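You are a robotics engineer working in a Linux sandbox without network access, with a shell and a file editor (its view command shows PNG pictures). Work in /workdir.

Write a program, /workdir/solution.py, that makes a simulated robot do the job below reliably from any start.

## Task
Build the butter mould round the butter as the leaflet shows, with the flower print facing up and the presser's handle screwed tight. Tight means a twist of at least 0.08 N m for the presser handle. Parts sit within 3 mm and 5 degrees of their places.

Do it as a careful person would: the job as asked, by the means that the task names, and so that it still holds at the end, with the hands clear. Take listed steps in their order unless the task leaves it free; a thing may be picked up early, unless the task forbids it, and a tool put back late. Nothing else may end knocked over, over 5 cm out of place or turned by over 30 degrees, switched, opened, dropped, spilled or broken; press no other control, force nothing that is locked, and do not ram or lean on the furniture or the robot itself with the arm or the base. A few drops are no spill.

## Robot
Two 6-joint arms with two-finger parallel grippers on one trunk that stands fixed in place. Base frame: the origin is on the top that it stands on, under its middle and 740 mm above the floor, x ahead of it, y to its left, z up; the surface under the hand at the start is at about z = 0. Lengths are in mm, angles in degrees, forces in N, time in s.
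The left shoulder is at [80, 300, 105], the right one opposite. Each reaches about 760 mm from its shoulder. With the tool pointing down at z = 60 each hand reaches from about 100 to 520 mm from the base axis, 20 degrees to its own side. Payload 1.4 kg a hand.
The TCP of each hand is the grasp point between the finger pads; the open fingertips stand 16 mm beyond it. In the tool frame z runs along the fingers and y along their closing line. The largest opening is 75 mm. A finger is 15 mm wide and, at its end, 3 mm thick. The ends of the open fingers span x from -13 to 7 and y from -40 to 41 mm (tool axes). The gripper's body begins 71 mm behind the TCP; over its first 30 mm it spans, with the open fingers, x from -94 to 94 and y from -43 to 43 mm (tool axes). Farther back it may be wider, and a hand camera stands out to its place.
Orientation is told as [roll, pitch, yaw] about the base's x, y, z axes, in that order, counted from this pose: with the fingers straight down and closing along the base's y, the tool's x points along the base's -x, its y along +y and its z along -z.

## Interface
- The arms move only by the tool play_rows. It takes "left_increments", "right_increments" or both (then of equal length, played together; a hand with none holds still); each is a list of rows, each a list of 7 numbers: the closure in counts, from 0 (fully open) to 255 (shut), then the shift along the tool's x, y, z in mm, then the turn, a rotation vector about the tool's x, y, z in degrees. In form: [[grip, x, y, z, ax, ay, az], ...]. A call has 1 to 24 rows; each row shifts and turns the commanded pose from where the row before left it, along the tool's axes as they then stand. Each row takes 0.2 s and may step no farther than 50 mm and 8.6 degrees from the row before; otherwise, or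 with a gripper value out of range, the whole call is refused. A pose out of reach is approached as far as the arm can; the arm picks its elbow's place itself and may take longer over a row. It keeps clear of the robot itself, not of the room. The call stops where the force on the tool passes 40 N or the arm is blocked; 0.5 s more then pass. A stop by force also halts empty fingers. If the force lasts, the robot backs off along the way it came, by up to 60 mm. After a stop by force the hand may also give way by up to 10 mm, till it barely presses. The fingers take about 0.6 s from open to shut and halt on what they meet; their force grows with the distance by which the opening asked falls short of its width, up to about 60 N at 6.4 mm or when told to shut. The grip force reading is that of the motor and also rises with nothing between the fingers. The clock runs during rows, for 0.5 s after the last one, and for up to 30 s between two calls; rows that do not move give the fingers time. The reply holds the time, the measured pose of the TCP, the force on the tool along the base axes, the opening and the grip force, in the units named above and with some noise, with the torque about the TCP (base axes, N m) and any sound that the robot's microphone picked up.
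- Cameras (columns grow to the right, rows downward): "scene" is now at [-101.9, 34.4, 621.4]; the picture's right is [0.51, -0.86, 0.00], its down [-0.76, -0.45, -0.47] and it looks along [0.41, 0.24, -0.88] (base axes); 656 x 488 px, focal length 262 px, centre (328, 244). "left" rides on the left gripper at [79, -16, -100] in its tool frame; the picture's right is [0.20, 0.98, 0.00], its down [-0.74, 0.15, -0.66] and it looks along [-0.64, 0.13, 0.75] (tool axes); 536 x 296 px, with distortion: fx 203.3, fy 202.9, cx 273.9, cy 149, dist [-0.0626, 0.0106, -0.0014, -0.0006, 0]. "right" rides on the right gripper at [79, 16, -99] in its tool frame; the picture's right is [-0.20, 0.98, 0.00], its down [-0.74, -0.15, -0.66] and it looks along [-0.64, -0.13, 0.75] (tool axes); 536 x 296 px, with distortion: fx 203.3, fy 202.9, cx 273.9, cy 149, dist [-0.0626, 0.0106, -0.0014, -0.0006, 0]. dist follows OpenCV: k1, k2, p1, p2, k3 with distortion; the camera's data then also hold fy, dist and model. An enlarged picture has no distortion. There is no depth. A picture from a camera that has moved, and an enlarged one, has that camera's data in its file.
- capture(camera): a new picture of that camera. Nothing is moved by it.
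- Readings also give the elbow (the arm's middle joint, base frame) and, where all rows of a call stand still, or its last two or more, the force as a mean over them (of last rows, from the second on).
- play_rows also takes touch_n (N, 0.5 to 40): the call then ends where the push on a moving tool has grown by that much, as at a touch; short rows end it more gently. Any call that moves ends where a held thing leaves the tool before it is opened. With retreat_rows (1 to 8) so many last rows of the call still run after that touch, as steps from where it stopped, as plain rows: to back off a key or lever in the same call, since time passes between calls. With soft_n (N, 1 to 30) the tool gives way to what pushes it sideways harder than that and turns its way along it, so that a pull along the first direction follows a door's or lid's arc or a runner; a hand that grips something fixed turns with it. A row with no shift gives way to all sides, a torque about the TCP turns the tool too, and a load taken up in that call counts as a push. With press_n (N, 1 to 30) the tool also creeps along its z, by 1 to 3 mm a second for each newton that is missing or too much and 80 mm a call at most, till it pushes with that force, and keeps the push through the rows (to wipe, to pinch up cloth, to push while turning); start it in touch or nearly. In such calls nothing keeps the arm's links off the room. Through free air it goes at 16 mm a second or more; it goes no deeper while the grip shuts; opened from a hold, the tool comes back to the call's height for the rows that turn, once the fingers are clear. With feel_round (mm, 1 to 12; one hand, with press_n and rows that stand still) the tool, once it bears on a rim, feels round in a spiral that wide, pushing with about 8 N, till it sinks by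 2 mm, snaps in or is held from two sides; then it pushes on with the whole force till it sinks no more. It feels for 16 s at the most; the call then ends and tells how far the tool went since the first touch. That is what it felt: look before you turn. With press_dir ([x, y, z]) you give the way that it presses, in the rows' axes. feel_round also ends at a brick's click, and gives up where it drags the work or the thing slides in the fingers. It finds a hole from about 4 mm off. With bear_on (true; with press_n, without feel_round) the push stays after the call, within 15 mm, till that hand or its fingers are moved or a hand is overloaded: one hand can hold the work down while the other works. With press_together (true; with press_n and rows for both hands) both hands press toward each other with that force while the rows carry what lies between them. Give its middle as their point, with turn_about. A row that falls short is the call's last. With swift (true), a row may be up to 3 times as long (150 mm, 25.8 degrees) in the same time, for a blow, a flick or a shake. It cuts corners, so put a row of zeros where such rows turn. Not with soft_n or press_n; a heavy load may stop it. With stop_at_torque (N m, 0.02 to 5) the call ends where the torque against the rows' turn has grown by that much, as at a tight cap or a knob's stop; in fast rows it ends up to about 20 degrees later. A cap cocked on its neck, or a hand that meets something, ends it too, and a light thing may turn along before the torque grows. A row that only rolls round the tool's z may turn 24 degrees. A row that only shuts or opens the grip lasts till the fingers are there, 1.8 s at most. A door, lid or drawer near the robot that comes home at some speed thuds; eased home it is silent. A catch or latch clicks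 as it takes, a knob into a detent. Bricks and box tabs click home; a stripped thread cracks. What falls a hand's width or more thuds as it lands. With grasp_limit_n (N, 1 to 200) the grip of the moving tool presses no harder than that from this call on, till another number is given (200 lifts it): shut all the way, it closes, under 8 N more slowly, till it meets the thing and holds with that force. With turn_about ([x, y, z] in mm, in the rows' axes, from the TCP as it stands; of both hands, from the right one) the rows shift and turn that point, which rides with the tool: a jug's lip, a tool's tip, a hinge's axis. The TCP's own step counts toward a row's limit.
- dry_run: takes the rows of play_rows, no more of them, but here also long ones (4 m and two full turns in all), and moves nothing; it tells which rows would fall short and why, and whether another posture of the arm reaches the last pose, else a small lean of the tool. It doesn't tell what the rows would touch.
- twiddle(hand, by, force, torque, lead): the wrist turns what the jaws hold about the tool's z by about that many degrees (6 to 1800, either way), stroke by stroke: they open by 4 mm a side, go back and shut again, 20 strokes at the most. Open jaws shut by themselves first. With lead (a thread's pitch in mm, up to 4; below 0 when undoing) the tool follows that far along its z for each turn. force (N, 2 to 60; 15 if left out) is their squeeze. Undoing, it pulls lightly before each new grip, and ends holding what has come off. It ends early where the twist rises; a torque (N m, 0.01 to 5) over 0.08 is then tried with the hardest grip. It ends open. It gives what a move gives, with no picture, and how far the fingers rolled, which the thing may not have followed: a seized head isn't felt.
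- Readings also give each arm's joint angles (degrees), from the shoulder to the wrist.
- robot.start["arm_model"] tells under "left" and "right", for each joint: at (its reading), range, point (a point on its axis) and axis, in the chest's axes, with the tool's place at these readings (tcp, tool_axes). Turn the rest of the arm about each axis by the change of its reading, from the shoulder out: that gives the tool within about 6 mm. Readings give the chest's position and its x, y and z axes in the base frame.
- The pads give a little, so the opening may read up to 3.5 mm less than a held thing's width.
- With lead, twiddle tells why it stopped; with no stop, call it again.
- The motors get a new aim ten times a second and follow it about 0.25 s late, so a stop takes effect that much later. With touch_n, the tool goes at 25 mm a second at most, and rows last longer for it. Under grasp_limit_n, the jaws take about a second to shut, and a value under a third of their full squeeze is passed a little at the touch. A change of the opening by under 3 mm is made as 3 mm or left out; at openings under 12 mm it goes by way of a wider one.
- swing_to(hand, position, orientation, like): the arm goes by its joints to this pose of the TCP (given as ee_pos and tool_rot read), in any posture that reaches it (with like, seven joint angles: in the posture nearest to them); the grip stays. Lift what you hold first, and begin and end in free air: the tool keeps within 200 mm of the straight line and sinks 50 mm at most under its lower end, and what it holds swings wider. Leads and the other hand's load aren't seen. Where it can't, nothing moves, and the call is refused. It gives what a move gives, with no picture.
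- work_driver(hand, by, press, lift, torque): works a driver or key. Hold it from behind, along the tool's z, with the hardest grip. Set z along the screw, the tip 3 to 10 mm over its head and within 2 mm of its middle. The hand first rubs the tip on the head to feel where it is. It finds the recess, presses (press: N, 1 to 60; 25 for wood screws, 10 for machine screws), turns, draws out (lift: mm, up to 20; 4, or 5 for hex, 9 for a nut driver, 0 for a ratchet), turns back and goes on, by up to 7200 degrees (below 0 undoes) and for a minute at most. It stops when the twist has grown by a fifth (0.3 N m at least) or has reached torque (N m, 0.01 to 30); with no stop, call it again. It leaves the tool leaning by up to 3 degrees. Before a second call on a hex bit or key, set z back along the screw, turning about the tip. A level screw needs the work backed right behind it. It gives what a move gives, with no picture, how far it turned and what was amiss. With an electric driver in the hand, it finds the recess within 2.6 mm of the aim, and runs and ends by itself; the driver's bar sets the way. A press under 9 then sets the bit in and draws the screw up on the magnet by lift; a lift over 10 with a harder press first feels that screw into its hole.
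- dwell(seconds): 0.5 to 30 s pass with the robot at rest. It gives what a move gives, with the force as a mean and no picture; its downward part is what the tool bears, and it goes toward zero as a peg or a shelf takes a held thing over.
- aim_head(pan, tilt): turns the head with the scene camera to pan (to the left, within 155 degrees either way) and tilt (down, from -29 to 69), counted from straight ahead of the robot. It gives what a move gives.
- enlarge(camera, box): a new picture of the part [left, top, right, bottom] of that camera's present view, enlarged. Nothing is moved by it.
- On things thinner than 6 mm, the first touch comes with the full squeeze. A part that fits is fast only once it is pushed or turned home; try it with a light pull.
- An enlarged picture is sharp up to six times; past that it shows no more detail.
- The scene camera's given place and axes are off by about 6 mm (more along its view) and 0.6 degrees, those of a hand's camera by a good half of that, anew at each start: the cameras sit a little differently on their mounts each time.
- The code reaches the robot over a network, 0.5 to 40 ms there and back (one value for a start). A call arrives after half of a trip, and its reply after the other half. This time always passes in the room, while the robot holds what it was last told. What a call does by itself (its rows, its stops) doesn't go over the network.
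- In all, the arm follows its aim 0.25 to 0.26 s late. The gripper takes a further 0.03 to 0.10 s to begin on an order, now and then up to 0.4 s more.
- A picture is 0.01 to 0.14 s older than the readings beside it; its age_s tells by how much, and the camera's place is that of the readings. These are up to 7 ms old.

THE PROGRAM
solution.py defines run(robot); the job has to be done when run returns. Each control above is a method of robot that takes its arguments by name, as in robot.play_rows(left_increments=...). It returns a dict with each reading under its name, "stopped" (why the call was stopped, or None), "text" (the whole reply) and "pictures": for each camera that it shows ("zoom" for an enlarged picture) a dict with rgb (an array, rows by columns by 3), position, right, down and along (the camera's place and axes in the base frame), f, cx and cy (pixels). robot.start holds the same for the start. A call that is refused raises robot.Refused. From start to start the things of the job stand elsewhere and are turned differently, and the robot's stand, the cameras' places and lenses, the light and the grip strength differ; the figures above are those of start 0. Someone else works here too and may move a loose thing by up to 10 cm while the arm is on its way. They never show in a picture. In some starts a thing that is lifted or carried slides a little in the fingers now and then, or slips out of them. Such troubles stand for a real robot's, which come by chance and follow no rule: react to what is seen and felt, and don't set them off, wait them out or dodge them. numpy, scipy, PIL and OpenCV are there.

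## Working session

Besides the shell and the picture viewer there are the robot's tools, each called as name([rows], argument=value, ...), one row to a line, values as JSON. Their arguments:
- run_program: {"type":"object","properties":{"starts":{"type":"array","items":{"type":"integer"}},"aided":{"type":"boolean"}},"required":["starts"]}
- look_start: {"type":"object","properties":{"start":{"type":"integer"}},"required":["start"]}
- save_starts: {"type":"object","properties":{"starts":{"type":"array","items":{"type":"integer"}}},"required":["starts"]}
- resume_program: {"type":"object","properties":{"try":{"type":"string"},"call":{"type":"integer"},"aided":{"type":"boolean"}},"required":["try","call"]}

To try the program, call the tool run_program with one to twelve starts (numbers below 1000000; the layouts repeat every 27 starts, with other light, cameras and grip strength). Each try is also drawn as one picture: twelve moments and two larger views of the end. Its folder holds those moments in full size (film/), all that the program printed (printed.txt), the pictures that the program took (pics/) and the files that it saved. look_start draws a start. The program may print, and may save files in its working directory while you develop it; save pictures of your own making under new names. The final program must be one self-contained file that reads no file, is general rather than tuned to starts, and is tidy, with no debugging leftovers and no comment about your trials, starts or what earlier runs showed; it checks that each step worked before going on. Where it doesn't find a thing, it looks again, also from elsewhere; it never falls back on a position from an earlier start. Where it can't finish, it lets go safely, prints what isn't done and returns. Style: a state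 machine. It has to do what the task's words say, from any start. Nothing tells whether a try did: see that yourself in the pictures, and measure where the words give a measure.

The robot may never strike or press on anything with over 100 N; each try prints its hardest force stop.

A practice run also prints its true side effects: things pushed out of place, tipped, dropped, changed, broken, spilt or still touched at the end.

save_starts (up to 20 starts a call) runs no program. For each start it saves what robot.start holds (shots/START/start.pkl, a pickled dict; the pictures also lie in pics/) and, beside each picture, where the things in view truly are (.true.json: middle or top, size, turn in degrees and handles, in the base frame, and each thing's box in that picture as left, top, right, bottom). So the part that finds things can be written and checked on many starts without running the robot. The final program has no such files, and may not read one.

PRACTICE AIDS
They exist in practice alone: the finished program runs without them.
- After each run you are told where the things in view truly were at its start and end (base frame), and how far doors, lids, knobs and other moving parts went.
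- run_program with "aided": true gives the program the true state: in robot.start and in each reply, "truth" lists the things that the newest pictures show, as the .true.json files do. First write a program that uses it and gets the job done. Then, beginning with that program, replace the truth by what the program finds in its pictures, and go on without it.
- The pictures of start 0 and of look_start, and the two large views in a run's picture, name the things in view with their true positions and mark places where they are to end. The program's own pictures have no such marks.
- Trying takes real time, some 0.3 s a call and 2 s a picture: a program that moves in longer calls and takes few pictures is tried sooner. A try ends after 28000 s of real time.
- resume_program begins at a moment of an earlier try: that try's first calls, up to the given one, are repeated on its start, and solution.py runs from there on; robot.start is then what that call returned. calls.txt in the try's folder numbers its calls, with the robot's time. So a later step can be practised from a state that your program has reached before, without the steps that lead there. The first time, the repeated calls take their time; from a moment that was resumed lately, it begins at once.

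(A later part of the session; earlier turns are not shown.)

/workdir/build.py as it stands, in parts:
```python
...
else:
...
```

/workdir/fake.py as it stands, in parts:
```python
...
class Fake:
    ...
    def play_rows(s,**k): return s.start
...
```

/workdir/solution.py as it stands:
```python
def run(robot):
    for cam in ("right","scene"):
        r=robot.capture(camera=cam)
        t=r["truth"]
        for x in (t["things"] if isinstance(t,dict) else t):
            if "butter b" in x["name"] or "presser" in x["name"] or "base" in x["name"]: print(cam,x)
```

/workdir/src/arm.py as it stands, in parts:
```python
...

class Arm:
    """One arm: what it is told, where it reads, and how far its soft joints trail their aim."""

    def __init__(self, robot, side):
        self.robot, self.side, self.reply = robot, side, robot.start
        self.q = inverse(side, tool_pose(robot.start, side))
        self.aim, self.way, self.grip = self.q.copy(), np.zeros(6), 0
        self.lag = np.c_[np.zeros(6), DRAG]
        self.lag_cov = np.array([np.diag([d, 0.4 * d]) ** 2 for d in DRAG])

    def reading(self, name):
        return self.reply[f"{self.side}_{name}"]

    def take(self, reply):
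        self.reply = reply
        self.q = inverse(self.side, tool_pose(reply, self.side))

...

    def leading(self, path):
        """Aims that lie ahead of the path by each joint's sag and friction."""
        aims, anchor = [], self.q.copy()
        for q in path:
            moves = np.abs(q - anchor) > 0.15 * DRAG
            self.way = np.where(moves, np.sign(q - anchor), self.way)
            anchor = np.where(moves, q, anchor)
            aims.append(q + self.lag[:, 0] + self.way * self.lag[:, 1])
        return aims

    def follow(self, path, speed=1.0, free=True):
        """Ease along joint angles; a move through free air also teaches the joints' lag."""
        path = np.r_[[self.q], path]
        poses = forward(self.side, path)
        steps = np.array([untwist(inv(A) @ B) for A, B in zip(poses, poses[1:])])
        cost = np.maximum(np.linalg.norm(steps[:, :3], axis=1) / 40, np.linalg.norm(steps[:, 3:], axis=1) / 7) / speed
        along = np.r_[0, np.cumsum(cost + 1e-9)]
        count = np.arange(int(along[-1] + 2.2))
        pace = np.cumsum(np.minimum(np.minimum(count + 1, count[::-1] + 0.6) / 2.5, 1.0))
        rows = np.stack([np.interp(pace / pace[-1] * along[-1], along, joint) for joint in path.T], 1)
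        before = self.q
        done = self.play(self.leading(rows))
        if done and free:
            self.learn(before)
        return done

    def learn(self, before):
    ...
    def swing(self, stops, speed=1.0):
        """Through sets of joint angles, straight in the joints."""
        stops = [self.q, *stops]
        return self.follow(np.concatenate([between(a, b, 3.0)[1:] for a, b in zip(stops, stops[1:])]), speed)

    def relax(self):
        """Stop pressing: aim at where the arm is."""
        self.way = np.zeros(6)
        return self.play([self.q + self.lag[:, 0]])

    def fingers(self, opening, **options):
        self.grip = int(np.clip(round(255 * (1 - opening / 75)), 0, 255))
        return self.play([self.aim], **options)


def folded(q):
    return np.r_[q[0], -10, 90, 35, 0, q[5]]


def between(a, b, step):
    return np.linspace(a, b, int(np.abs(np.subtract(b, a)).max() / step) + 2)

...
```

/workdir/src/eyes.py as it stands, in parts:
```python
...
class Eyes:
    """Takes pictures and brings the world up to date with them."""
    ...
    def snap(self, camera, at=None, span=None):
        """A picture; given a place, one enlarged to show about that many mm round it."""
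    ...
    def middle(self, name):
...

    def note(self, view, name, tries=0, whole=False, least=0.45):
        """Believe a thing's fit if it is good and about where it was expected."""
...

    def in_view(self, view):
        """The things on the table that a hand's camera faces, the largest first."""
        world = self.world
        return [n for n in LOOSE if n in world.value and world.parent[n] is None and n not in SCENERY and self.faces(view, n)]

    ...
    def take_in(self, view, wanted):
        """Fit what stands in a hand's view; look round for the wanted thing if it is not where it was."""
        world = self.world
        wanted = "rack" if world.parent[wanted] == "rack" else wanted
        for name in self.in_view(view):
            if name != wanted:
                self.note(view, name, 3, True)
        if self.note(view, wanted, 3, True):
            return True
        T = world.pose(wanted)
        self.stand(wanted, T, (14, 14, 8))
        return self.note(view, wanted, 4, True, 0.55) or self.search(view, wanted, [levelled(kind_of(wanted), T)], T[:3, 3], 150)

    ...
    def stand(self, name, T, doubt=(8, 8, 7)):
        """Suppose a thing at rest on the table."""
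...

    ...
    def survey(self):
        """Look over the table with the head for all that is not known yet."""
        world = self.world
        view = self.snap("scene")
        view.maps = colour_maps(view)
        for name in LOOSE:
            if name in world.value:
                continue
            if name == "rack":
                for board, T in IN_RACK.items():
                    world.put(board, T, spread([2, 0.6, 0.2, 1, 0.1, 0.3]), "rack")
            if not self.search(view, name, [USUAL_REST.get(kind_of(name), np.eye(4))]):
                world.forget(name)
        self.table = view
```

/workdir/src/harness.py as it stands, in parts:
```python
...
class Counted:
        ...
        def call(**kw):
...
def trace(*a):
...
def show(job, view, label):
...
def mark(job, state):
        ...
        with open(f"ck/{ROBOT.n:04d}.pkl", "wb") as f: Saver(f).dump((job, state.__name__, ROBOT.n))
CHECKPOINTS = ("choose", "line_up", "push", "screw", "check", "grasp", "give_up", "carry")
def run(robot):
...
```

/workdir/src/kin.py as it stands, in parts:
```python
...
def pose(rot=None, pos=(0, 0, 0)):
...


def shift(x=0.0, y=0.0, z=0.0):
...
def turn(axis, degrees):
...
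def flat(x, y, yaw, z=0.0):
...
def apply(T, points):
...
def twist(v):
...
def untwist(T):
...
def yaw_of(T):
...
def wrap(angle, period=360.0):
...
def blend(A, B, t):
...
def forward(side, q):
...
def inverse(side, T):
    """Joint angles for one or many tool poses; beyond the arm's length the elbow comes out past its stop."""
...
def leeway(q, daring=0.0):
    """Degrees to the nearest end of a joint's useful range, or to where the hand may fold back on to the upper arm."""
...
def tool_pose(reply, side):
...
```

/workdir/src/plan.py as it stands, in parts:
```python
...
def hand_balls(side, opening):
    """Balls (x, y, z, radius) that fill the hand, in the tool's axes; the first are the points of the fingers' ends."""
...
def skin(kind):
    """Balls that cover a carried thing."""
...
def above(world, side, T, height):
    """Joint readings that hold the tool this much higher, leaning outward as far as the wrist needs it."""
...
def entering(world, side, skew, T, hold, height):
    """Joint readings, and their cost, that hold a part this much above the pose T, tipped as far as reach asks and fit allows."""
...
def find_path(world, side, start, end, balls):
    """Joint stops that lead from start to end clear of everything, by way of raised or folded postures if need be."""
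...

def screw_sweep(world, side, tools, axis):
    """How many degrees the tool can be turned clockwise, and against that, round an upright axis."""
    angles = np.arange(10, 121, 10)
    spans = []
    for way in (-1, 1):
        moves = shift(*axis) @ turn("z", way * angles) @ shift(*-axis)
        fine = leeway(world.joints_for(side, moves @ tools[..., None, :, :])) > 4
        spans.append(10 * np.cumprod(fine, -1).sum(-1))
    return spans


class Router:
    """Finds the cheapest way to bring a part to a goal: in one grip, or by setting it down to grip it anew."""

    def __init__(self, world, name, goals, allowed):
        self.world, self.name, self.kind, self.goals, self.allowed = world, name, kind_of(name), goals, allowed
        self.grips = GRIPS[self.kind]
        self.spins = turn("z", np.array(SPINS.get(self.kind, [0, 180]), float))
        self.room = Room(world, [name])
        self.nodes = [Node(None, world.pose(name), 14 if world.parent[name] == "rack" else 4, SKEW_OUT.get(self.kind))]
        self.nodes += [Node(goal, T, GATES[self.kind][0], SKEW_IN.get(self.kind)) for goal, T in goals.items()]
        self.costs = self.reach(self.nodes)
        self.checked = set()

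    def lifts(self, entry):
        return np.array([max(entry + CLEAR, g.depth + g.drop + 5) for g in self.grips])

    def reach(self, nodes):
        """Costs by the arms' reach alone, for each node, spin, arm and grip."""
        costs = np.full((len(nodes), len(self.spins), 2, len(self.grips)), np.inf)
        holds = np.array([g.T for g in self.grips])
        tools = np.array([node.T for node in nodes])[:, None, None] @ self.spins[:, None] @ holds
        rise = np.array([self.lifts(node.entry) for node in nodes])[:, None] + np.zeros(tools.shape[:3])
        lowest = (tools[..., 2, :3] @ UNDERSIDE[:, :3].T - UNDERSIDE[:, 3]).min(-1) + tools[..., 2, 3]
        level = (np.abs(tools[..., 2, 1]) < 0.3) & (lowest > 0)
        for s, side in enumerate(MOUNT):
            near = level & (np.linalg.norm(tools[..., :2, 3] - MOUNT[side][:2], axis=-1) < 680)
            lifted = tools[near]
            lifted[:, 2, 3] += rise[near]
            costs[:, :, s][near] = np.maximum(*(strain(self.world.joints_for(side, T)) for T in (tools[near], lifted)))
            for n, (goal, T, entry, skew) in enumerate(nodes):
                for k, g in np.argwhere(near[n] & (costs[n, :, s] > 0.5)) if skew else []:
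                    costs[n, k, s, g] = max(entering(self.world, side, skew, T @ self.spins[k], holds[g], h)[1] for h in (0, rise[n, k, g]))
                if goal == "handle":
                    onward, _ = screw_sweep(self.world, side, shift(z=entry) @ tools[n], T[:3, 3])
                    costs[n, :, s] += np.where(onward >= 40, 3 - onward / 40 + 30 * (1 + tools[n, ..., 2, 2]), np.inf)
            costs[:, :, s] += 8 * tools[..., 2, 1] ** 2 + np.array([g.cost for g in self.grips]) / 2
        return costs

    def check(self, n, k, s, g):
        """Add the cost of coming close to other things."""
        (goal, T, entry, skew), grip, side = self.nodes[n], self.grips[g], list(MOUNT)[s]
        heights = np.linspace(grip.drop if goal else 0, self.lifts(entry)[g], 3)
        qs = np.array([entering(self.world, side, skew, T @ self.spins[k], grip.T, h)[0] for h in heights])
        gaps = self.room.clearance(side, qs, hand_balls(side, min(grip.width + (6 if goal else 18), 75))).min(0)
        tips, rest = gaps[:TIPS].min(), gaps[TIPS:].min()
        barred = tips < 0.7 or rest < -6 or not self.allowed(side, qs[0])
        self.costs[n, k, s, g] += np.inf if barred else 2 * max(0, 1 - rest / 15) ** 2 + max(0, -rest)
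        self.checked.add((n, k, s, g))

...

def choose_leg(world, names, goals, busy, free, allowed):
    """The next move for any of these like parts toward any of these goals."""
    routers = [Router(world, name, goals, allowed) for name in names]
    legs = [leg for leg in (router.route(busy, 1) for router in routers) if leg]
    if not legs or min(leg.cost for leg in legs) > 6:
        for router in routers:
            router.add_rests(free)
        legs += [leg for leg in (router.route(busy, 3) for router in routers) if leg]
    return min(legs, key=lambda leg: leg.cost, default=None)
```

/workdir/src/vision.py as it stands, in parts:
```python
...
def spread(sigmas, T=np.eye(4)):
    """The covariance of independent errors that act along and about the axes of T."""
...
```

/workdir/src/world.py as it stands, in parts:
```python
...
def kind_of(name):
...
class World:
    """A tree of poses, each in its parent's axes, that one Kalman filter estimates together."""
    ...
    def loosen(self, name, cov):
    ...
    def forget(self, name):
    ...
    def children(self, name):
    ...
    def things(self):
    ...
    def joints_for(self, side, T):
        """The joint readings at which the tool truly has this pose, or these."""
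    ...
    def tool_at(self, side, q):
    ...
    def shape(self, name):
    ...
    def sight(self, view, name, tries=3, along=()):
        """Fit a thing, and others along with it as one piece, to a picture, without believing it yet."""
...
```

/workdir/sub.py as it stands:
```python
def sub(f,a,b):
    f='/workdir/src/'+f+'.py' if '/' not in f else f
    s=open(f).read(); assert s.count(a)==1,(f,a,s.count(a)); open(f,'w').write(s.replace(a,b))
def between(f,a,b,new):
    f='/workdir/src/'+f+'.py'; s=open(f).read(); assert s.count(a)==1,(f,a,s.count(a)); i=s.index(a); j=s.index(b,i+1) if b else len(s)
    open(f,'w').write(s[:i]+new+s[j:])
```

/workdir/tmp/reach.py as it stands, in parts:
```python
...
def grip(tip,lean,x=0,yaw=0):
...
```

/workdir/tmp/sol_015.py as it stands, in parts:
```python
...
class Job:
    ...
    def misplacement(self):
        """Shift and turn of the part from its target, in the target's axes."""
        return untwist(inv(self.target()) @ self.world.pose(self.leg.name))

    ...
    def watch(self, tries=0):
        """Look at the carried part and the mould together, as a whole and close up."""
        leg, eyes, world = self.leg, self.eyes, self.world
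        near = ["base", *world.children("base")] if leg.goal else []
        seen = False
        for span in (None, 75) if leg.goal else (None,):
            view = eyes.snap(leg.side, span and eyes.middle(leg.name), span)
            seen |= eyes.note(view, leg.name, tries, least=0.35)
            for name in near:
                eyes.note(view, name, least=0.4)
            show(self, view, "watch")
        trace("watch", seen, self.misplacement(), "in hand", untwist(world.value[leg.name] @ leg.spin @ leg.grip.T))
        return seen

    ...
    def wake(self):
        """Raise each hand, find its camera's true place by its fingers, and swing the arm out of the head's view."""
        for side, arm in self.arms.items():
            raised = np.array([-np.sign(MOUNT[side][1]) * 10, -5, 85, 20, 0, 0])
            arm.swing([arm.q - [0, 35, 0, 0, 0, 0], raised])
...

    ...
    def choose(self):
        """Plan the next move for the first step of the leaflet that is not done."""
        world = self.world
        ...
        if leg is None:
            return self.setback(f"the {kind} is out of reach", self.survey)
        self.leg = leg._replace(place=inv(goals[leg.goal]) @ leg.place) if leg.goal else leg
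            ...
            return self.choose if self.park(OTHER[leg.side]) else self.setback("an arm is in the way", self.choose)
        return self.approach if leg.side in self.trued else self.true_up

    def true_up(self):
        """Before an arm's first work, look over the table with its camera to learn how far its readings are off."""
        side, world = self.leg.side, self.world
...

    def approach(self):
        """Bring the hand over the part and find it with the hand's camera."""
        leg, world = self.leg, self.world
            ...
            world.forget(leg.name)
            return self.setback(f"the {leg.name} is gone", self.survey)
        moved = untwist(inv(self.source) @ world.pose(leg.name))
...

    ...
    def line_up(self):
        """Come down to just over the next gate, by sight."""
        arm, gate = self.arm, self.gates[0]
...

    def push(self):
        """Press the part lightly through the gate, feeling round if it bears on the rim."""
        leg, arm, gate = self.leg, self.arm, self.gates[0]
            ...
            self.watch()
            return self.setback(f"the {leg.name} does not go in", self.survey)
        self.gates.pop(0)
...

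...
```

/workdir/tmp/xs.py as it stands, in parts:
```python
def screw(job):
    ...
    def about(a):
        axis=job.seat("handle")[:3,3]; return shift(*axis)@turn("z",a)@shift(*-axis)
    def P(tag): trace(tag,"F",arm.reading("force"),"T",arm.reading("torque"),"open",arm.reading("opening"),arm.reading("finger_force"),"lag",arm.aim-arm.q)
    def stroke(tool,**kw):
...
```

```bash
cd /workdir
cp src/job.py tmp/job_v2.py
python3 - <<'E'
from sub import *
between('arm','class Arm:','    def reading(','''class Setback(Exception):
    """A step has not worked."""


class Arm:
    """One arm: what it is told, where it reads, and how far its soft joints trail their aim."""

    def __init__(self, robot, side):
        self.robot, self.side, self.reply = robot, side, robot.start
        self.q = inverse(side, tool_pose(robot.start, side))
        self.aim, self.way, self.grip = self.q.copy(), np.zeros(6), 0
        self.lag = np.c_[np.zeros(6), DRAG]
        self.lag_cov = np.array([np.diag([d, 0.4 * d]) ** 2 for d in DRAG])

''')
between('arm','    def take(self','    def leading(','''    def rows(self, aims, longest=np.inf, widest=np.inf):
        poses, rows = forward(self.side, np.r_[[self.aim], aims]), []
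        for A, B in zip(poses, poses[1:]):
            step = untwist(inv(A) @ B)
            parts = int(max(np.linalg.norm(step[:3]) / longest, np.linalg.norm(step[3:]) / widest)) + 1
            stops = [blend(A, B, k / parts) for k in range(parts + 1)]
            rows += [[self.grip, *untwist(inv(a) @ b).tolist()] for a, b in zip(stops, stops[1:])]
        return rows

    def play(self, aims, **options):
        """A row to each set of joint angles."""
        rows = self.rows(aims, 49, 8.5)
        for first in range(0, len(rows), 24):
            self.reply = self.robot.play_rows(**{self.side + "_increments": rows[first:first + 24]}, **options)
            self.q = inverse(self.side, tool_pose(self.reply, self.side))
            if self.reply["stopped"] or "out of reach" in self.reply["text"]:
                self.aim, self.way = self.q + (0 if self.reply["stopped"] else self.lag[:, 0]), np.zeros(6)
                raise Setback(f"the {self.side} arm stopped: {self.reply['stopped'] or 'out of reach'}")
        self.aim = np.array(aims[-1])

    def reaches(self, qs):
        """Whether the robot would let the arm go through these postures without meeting its own body."""
        stops = [self.aim, folded(self.aim), folded(qs[0]), qs[0]]
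        path = [p for a, b in zip(stops, stops[1:]) for p in np.linspace(a, b, 5)[1:]]
        rows = self.rows(np.r_[path, qs[1:]] + self.lag[:, 0])
        try:
            text = self.robot.dry_run(**{self.side + "_increments": rows})["text"]
        except self.robot.Refused:
            return True
        return all(int(row) < len(path) for row in re.findall(r"\\d+", text.split("(")[0]))

''')
sub('arm','''        done = self.play(self.leading(rows))
        if done and free:
            self.learn(before)
        return done
''','''        self.play(self.leading(rows))
        if free:
            self.learn(before)
''')
sub('arm','        return self.follow(np.concatenate','        self.follow(np.concatenate')
between('arm','        return self.play([self.q + self.lag[:, 0]])','def folded','''        self.play([self.q + self.lag[:, 0]])

    def open(self, opening):
        self.grip = int(np.clip(round(255 * (1 - opening / 75)), 0, 255))
        self.play([self.aim])

    def shut(self, force):
        """Grip with this force; a gentle grip closes slowly and must be done within the call."""
        self.grip = 255
        self.play([self.aim] * (16 if force < 8 else 3), grasp_limit_n=force)


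''')
sub('plan','''    def __init__(self, world, name, goals, allowed):''','''    def __init__(self, world, name, goals, allowed, held=None):''')
sub('plan','''        self.grips = GRIPS[self.kind]
''','''        self.grips = GRIPS[self.kind] + ([held] if held else [])
''')
sub('plan','''        self.checked = set()
''','''        self.checked = set()
        if held:
            start = 0, 0, list(MOUNT).index(world.parent[name]), len(self.grips) - 1
            self.costs[0] = np.inf
            self.costs[start] = 0
            self.checked.add(start)
''')
sub('plan','not self.allowed(side, qs[0])','not self.allowed(side, qs)')
sub('plan','def choose_leg(world, names, goals, busy, free, allowed):','def choose_leg(world, names, goals, busy, free, allowed, held=None):')
sub('plan','Router(world, name, goals, allowed) for','Router(world, name, goals, allowed, held) for')
sub('plan','''def screw_sweep(world, side, tools, axis):
    """How many degrees the tool can be turned clockwise, and against that, round an upright axis."""
    angles = np.arange(10, 121, 10)
    spans = []
    for way in (-1, 1):
        moves = shift(*axis) @ turn("z", way * angles) @ shift(*-axis)
        fine = leeway(world.joints_for(side, moves @ tools[..., None, :, :])) > 4
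        spans.append(10 * np.cumprod(fine, -1).sum(-1))
    return spans
''','''def about(axis, degrees):
    return shift(*axis) @ turn("z", degrees) @ shift(*-axis)


def screw_sweep(world, side, tools, axis):
    """How many degrees the tool can be turned clockwise round an upright axis."""
    fine = leeway(world.joints_for(side, about(axis, -np.arange(0, 141, 10)) @ tools[..., None, :, :])) > 3
    return 10 * np.cumprod(fine, -1).sum(-1) - 10
''')
sub('plan','onward, _ = screw_sweep','onward = screw_sweep')
sub('plan','3 - onward / 40 + 30','3 - np.minimum(onward, 120) / 40 + 30')
E
cat > src/job.py <<'E'


# ---------------------------------------------------------------- the job

PARK = {"left": np.array([135.0, 60, 25, 30, 0, 0]), "right": np.array([-135.0, 60, 25, 30, 0, 0])}
OTHER = {"left": "right", "right": "left"}
SQUEEZE = {"butter": 2.5, "handle": 16.0}
PATIENCE = 12


class Job:
    """The state machine: each state is a method that returns the next state, or raises a Setback."""

    def __init__(self, robot):
        self.robot = robot
        self.arms = {side: Arm(robot, side) for side in MOUNT}
        self.world = World(self.arms, robot.start)
        self.eyes = Eyes(robot, self.world)
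        self.filled, self.trued, self.failed, self.strokes = {}, set(), [], []
        self.leg = self.source = self.intent = self.trouble = self.gates = None
        self.setbacks = 0

    def run(self, state):
        while state:
            mark(self, state)
            try:
                state = state()
            except (Setback, self.robot.Refused) as trouble:
                trace("SETBACK", trouble)
                self.setbacks, self.trouble = self.setbacks + 1, trouble
                state = self.recover if self.setbacks < PATIENCE else self.give_up

    # ---- helpers

    @property
    def arm(self):
        return self.arms[self.leg.side]

    @property
    def kind(self):
        return kind_of(self.leg.name)

    def carrying(self):
        return self.leg is not None and self.leg.name in self.world.children(self.leg.side)

    def gripping(self):
        return -4.5 < self.arm.reading("opening") - self.leg.grip.width < 2.5

    def balls(self, side):
        held = [np.c_[apply(self.world.value[n], skin(kind_of(n))[:, :3]), skin(kind_of(n))[:, 3]]
                for n in self.world.children(side) if kind_of(n) in BULK]
        return np.concatenate([hand_balls(side, self.arms[side].reading("opening")), *held])

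    def travel(self, side, q, speed=1.0):
        arm = self.arms[side]
        path = find_path(self.world, side, arm.q, q, self.balls(side))
        trace("travel", side, q, "none" if path is None else len(path))
        if path is None:
            raise Setback(f"the {side} arm has no clear way")
        arm.swing(path, speed)

    def rise(self, height):
        side = self.leg.side
        self.arm.follow([above(self.world, side, self.world.pose(side), h) for h in np.linspace(3, height, 5)], 0.3)

    def parked(self, side):
        return np.abs(self.arms[side].q - PARK[side]).max() < 5

    def park(self, side):
        if not self.parked(side):
            self.travel(side, PARK[side])

    def allowed(self, side, qs):
        """Shun a posture that has failed twice, and ask the robot about those that come close to its own body."""
        if sum(s == side and np.abs(q - qs[0]).max() < 3 for s, q in self.failed) > 1:
            return False
        T = self.world.tool_at(side, qs[0])
        toward = min((np.r_[at[:2] - T[:2, 3], 0] for at in (*MOUNT.values(), np.zeros(3))), key=np.linalg.norm)
        if np.linalg.norm(toward) > 270 and qs[0][2] < 125 or not self.parked(OTHER[side]):
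            return True
        qs = np.r_[[above(self.world, side, T, height) for height in (85, 55)], qs[::-1]]
        closer = shift(*8 * toward / np.linalg.norm(toward))
        good = self.arms[side].reaches(inverse(side, closer @ forward(side, qs)))
        trace(" allowed", side, qs[-1], good)
        return good

    def seat(self, goal):
        """A part's place, going by how the mould really stands."""
        world, T = self.world, PLACES[goal]
        if kind_of(goal) in ("end", "yoke", "presser"):
            a, b = (apply(world.value[self.filled[side]] @ inv(PLACES[side]), [T[0, 3], PLACES[side][1, 3], 93])
                    for side in ("side A", "side B"))
            skew = np.degrees((b[0] - a[0]) / 64) if goal != "presser" else 0
            T = flat(*((a + b) / 2)[:2], skew) @ shift(-T[0, 3]) @ T
        if goal == "handle":
            return world.pose("presser") @ shift(z=BULK["presser"][2])
        return world.pose("base") @ T

    def target(self):
        return self.seat(self.leg.goal) @ self.leg.place if self.leg.goal else self.leg.place

    def misplacement(self):
        """Shift and turn of the part from its target, in the target's axes."""
        return untwist(inv(self.target()) @ self.world.pose(self.leg.name))

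    def pick_posture(self, height):
        leg = self.leg
        return entering(self.world, leg.side, SKEW_OUT.get(self.kind), self.source @ leg.spin, leg.grip.T, height)[0]

    def place_posture(self, height, offset=np.eye(4)):
        leg, skew = self.leg, SKEW_IN.get(self.kind) if self.leg.goal else None
        return entering(self.world, leg.side, skew, self.target() @ offset, inv(self.world.value[leg.name]), height)[0]

    def watch(self):
        """Look at the carried part and the mould together, as a whole and close up."""
        leg, eyes, world = self.leg, self.eyes, self.world
        if not self.gripping():
            raise Setback(f"the {leg.name} has left the fingers")
        near = ["base", *world.children("base")] if leg.goal else []
        world.loosen(leg.name, spread([0.4, 0, 0.4, 0, 0.5, 0], inv(world.value[leg.name])))
        seen = False
        for span in (None, 75) if leg.goal else (None,):
            view = eyes.snap(leg.side, span and eyes.middle(leg.name), span)
            seen |= eyes.note(view, leg.name, least=0.35) or eyes.note_slid(view, leg.name)
            for name in near:
                eyes.note(view, name, least=0.4)
            show(self, view, "watch")
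        trace("watch", seen, self.misplacement(), "in hand", untwist(world.value[leg.name] @ leg.spin @ leg.grip.T))

    # ---- states: getting ready

    def wake(self):
        """Raise each hand, find its camera's true place by its fingers, and swing the arm out of the head's view."""
        for side, arm in self.arms.items():
            raised = np.array([-np.sign(MOUNT[side][1]) * 10, -5, 85, 20, 0, 0])
            arm.swing([arm.q - [0, 35, 0, 0, 0, 0], raised])
            for opening in (75, 25):
                arm.open(opening)
                view = self.eyes.snap(side)
                self.eyes.note(view, side, tries=2, least=0.3)
                show(self, view, "fingers")
            trace("lens", side, untwist(inv(self.eyes.mount[side]) @ self.world.value[side + " camera"]))
            arm.swing([np.r_[PARK[side][0], raised[1:]], PARK[side]])
        return self.survey

    def survey(self):
        for side in MOUNT:
            self.park(side)
        self.eyes.survey()
        return self.choose

    def choose(self):
        """Plan the next move for the first step of the leaflet that is not done."""
        world = self.world
        wanting = [goal for goal in PLACES if goal not in self.filled]
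        if not wanting:
            return self.finish
        kind = kind_of(wanting[0])
        names = [n for n in world.things() if kind_of(n) == kind and n not in self.filled.values()]
        if not names or "base" not in world.value:
            raise Setback(f"no {'base' if names else kind} is in sight")
        goals = {goal: self.seat(goal) for goal in wanting if kind_of(goal) == kind}
        held = None
        if self.carrying():
            names, held = [self.leg.name], self.leg.grip._replace(T=inv(world.value[self.leg.name]))
        leg = choose_leg(world, names, goals, self.leg and self.leg.side, self.eyes.bare, self.allowed, held)
        if leg is None:
            self.failed.clear()
            raise Setback(f"the {kind} is out of reach")
        self.leg = leg._replace(place=inv(goals[leg.goal]) @ leg.place) if leg.goal else leg
        trace("LEG", leg.name, leg.side, leg.goal, "lean", np.degrees(np.arctan2(-leg.grip.T[2, 0], -leg.grip.T[2, 2])), leg.grip.T[:3, 3], leg.cost, leg.place[:3, 3])
        if held:
            return self.carry
        if not self.parked(OTHER[leg.side]):
            self.park(OTHER[leg.side])
            return self.choose
        return self.approach if leg.side in self.trued else self.true_up

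    def true_up(self):
        """Before an arm's first work, look over the table with its camera to learn how far its readings are off."""
        side, world = self.leg.side, self.world
        self.trued.add(side)
        offsets = [world.pose(n)[:2, 3] - MOUNT[side][:2] for n in ("base", "rack", self.leg.name) if n in world.value]
        for x, y in sorted(offsets, key=lambda offset: np.linalg.norm(offset) > 550):
            self.travel(side, np.array([np.clip(np.degrees(np.arctan2(y, x)), -60, 60), -15, 105, 80, 0, 0]))
            view = self.eyes.snap(side)
            good = self.eyes.true_up(view)
            show(self, view, "true up")
            if good:
                break
        return self.choose

    # ---- states: moving a part

    def approach(self):
        """Bring the hand over the part and find it with the hand's camera."""
        leg, world = self.leg, self.world
        self.source = world.pose(leg.name)
        self.intent = self.pick_posture(0)
        self.arm.open(min(leg.grip.width + 18, 75))
        self.travel(leg.side, above(world, leg.side, self.source @ leg.spin @ leg.grip.T, leg.grip.depth + 70))
        view = self.eyes.snap(leg.side)
        found = self.eyes.take_in(view, leg.name)
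        show(self, view, "approach")
        if not found:
            world.forget(leg.name)
            raise Setback(f"the {leg.name} is gone")
        moved = untwist(inv(self.source) @ world.pose(leg.name))
        if np.abs(moved).max() > 15:
            raise Setback(f"the {leg.name} has been moved")
        return self.grasp

    def grasp(self):
        """Look again from close by, come down round the part, grip it and lift it clear."""
        leg, world, arm, kind = self.leg, self.world, self.arm, self.kind
        self.source = world.pose(leg.name)
        self.travel(leg.side, self.pick_posture(leg.grip.depth + 12), 0.7)
        seen = False
        for span in (None, 80):
            view = self.eyes.snap(leg.side, span and apply(self.source @ leg.spin, leg.grip.T[:3, 3]), span)
            seen |= self.eyes.note(view, leg.name, 1)
            show(self, view, "grasp")
        if not seen:
            raise Setback(f"the {leg.name} is not under the hand")
        self.source = world.pose(leg.name)
        arm.follow([self.pick_posture(h) for h in np.linspace(leg.grip.depth + 6, 2.5, 4)], 0.3)
        arm.follow([self.pick_posture(0)], 0.1)
        off = untwist(inv(world.pose(leg.side)) @ self.source @ leg.spin @ leg.grip.T)
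        arm.shut(SQUEEZE.get(kind, 200))
        trace("grasp", off, arm.reading("opening"), arm.reading("finger_force"))
        if not self.gripping():
            arm.open(leg.grip.width + 18)
            raise Setback(f"the fingers missed the {leg.name}")
        lift = max(entry_of(world, leg.name) + CLEAR, 20)
        nominal = inv(leg.spin @ leg.grip.T)
        doubt = [1.5, 0.5, 1.5, 4, 4, 4] if kind == "handle" else [1.2, 0.3, 1.2, 0.6, 1.5, 0.6]
        world.put(leg.name, twist(off * [1, 0, 1, 0, 1, 0]) @ nominal, spread(doubt, inv(nominal)), leg.side)
        arm.follow([self.pick_posture(h) for h in np.linspace(2, lift, 4)], 0.25)
        return self.carry

    def carry(self):
        leg, world, kind = self.leg, self.world, self.kind
        self.gates = list(GATES[kind]) if leg.goal else [0]
        self.intent = self.place_posture(leg.grip.drop if leg.goal else 0)
        aside = shift(y=20) if leg.goal and kind == "side" else np.eye(4)
        tool = self.target() @ aside @ inv(world.value[leg.name])
        self.travel(leg.side, above(world, leg.side, tool, self.gates[0] + 35), 0.7)
        if not self.gripping():
            raise Setback(f"the {leg.name} has left the fingers")
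        view, expected = self.eyes.snap(leg.side), self.target()
        self.eyes.note_slid(view, leg.name)
        if leg.goal and not self.eyes.take_in(view, "base"):
            raise Setback("the base is not under the hand")
        show(self, view, "carry")
        if np.abs(untwist(inv(expected) @ self.target())).max() > 15:
            raise Setback("the base has been moved")
        return self.line_up if leg.goal else self.set_down

    def set_down(self):
        arm = self.arm
        arm.follow([self.place_posture(12)], 0.4)
        self.watch()
        arm.follow([self.place_posture(h) for h in (6, 2)], 0.15)
        arm.follow([self.place_posture(-2)], 0.08, free=False)
        trace("down", self.misplacement())
        return self.release

    def line_up(self):
        """Come down to just over the next gate, by sight."""
        arm, gate = self.arm, self.gates[0]
        if self.misplacement()[2] > gate + 25:
            arm.follow([self.place_posture(gate + 14, shift(y=5 if self.kind == "side" else 0))], 0.4)
        self.watch()
        for height in (7, 3):
            arm.follow([self.place_posture(gate + height)], 0.1, free=gate == GATES[self.kind][0])
            trace("  fk ", self.misplacement(), arm.aim - arm.q)
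            self.watch()
        return self.push

    def push(self):
        """Press the part lightly through the gate, feeling round if it bears on the rim."""
        leg, arm, gate = self.leg, self.arm, self.gates[0]
        depth, through = max(gate - 7, leg.grip.drop - 2), max(gate - 2.5, leg.grip.drop + 1.5)
        arm.follow([self.place_posture(h) for h in np.linspace(gate + 1, depth, 3)], 0.06, free=False)
        trace("pushed", self.misplacement(), arm.reading("force"))
        for size in (1.5, 2.5, 3.5) if self.kind != "butter" else ():
            if self.misplacement()[2] > through:
                bias = -np.clip(self.misplacement()[:2], -2, 2)
                path = [self.place_posture(depth, shift(*bias + size * np.sin([a / 3, a]))) for a in np.arange(1, 19) * np.pi / 3]
                arm.play(arm.leading(path))
                trace("wiggled", self.misplacement(), arm.reading("force"))
                self.watch()
        if self.misplacement()[2] > through and self.kind != "butter":
            raise Setback(f"the {leg.name} does not go in")
        self.gates.pop(0)
        if self.kind == "handle":
            self.strokes = []
            return self.screw
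        floor = self.gates[0] + 10 if self.gates else leg.grip.drop - 1
        if depth > floor:
            arm.follow([self.place_posture(h) for h in np.linspace(depth, floor, 6)], 0.2, free=False)
        if self.gates:
            return self.line_up
        self.watch()
        return self.release

    def release(self):
        leg, world, arm, kind = self.leg, self.world, self.arm, self.kind
        arm.relax()
        arm.open(leg.grip.width + (7 if leg.grip.width < 20 and leg.goal else 14))
        hold, T = inv(world.value[leg.name]), world.pose(leg.name)
        if leg.goal:
            world.put(leg.name, inv(world.pose("base")) @ self.target(), spread([1, 1, 2, 1.5, 1.5, 1]), "base")
        else:
            self.eyes.stand(leg.name, shift(*(T - leg.place)[:2, 3]) @ leg.place, (3, 3, 3))
        skew = SKEW_IN.get(kind) if leg.goal else None
        arm.follow([entering(world, leg.side, skew, T, hold, h)[0] for h in np.linspace(2, leg.grip.depth + 10, 4)], 0.25)
        return self.check

    def check(self):
        """See that the part sits where it belongs."""
        leg, world = self.leg, self.world
        seen = False
        for span in (None, 90):
            view = self.eyes.snap(leg.side, span and self.eyes.middle(leg.name), span)
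            self.eyes.note(view, "base")
            seen |= self.eyes.note(view, leg.name, 1)
            show(self, view, "check")
        off = np.abs(self.misplacement())
        trace("CHECK", leg.name, seen, self.misplacement())
        if not seen:
            world.forget(leg.name)
            raise Setback(f"the {leg.name} is not where it was put")
        if leg.goal and (off[:3].max() > 2.3 or off[3:].max() > 3.5):
            raise Setback(f"the {leg.name} does not sit right")
        if leg.goal:
            self.filled[leg.goal], self.setbacks, self.failed = leg.name, 0, []
        return self.choose

    # ---- states: the handle

    def screw(self):
        """Turn the handle clockwise as far as the wrist goes; once it is tight, the light grip slips round it."""
        world, arm, side = self.world, self.arm, self.leg.side
        height, axis = self.misplacement()[2], self.target()[:3, 3]
        tool = self.target() @ shift(z=height + (-2.5 if height > 8 else 1.0)) @ inv(world.value["handle"])
        sweep = max(screw_sweep(world, side, tool, axis), 20)
        twists = []
        for angles in np.array_split(np.arange(5, sweep + 1, 5.0), 3):
            arm.play(arm.leading(world.joints_for(side, about(axis, -angles) @ tool)))
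            twists.append(arm.reading("torque")[2])
        trace("stroke", height, sweep, twists, arm.reading("force"), arm.reading("finger_force"))
        self.strokes.append((sweep, twists))
        arm.relax()
        arm.open(52)
        world.put("handle", shift(z=BULK["presser"][2] + height), spread([0.3, 0.3, 1.5, 1, 1, 0]), "presser")
        world.loosen("presser", spread([1.5, 0.8, 0.2, 0.3, 0.3, 1.5]))
        return self.regrip

    def regrip(self):
        """Swing the open fingers back round the handle, see how far down it is, and grip it anew unless it is tight."""
        world, eyes, arm, side = self.world, self.eyes, self.arm, self.leg.side
        spins, grips = turn("z", np.arange(0, 360, 10.0)), [grip for grip in GRIPS["handle"] if grip.T[2, 2] < -0.7]
        stud, axis = self.seat("handle"), self.seat("handle")[:3, 3]
        tools = stud @ shift(z=self.misplacement()[2]) @ spins[:, None] @ np.array([grip.T for grip in grips])
        k, g = np.unravel_index((screw_sweep(world, side, tools, axis) - 250 * tools[..., 2, 2]).argmax(), tools.shape[:2])
        now = world.pose(side)
        back = wrap(yaw_of(tools[k, g]) - yaw_of(now) - 90) + 90
        path = [about(axis, back * t) @ blend(now, about(axis, -back) @ tools[k, g], t) for t in np.linspace(0.1, 1, 10)]
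        arm.follow(world.joints_for(side, np.array(path)), 0.8)
        seen = False
        for span in (None, 75):
            view = eyes.snap(side, span and axis + 15 * UP, span)
            for name in ["base", *world.children("base")]:
                eyes.note(view, name)
            seen |= eyes.note(view, "handle", 1)
            show(self, view, "regrip")
        if not seen:
            world.forget("handle")
            raise Setback("the handle has come off the stud")
        self.leg = self.leg._replace(grip=grips[g], spin=np.eye(4), place=spins[k])
        height = self.misplacement()[2]
        running = np.median([twists for _, twists in self.strokes[:5]])
        resisted = [max(twists) - running for _, twists in self.strokes[-2:]]
        trace("regrip", height, "lean", np.degrees(np.arccos(-grips[g].T[2, 2])), back, resisted, untwist(world.value["presser"]))
        if height < 2.5 and min(resisted) > 0.11:
            self.filled["handle"] = "handle"
            self.rise(45)
            return self.choose
        if sum(sweep for sweep, _ in self.strokes) > 2500:
            raise Setback("the handle does not come tight")
        arm.follow([world.joints_for(side, self.target() @ shift(z=height) @ grips[g].T)], 0.1)
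        arm.shut(SQUEEZE["handle"])
        world.put("handle", inv(grips[g].T), spread([0.5] * 6), side)
        return self.screw

    # ---- states: after a setback, and the end

    def recover(self):
        """Get the hand clear, take stock of what it holds, and doubt what has been seen."""
        leg, world = self.leg, self.world
        if leg is None:
            return self.survey
        if self.intent is not None:
            self.failed.append((leg.side, self.intent))
            self.intent = None
        if self.carrying() and not self.gripping():
            world.forget(leg.name)
        world.loosen(leg.side, spread(2 * SLACK))
        if world.pose(leg.side)[2, 3] < 230 and not self.parked(leg.side):
            self.rise(50)
        return self.choose if self.carrying() else self.survey

    def finish(self):
        for side in MOUNT:
            self.park(side)
        print("The mould is built and its handle is tight.")

    def give_up(self):
        print(f"Not done: {', '.join(goal for goal in PLACES if goal not in self.filled)} ({self.trouble}).")


def run(robot):
    job = Job(robot)
    job.run(job.wake)
E
python3 - <<'E'
from sub import *
sub('plan','''class Router:''','''def entry_of(world, name):
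    """How far a part has to be lifted to come free."""
    return {"rack": 14, "base": GATES[kind_of(name)][0], "presser": 14}.get(world.parent[name], 4)


class Router:''')
sub('plan','14 if world.parent[name] == "rack" else 4','entry_of(world, name)')
sub('eyes','''    def in_view(self''','''    def note_slid(self, view, name):
        """Find a part anew that may have slid or turned between the fingers."""
        self.world.loosen(name, spread([3, 0.1, 3, 0.3, 4, 0.3], inv(self.world.value[name])))
        return self.note(view, name, 3, least=0.35)

    def in_view(self''')
sub('eyes','''        wanted = "rack" if world.parent[wanted] == "rack" else wanted
''','''        wanted = world.parent[wanted] or wanted
''')
sub('eyes','''        self.table = view
''','''        self.table = self.table or view
''')
sub('harness','"give_up", "carry")','"give_up", "carry", "recover", "regrip")')
E
python3 build.py dev; sed -i 's/^PATIENCE = 12/PATIENCE = 4/' solution.py
```

```text
1870 lines
```

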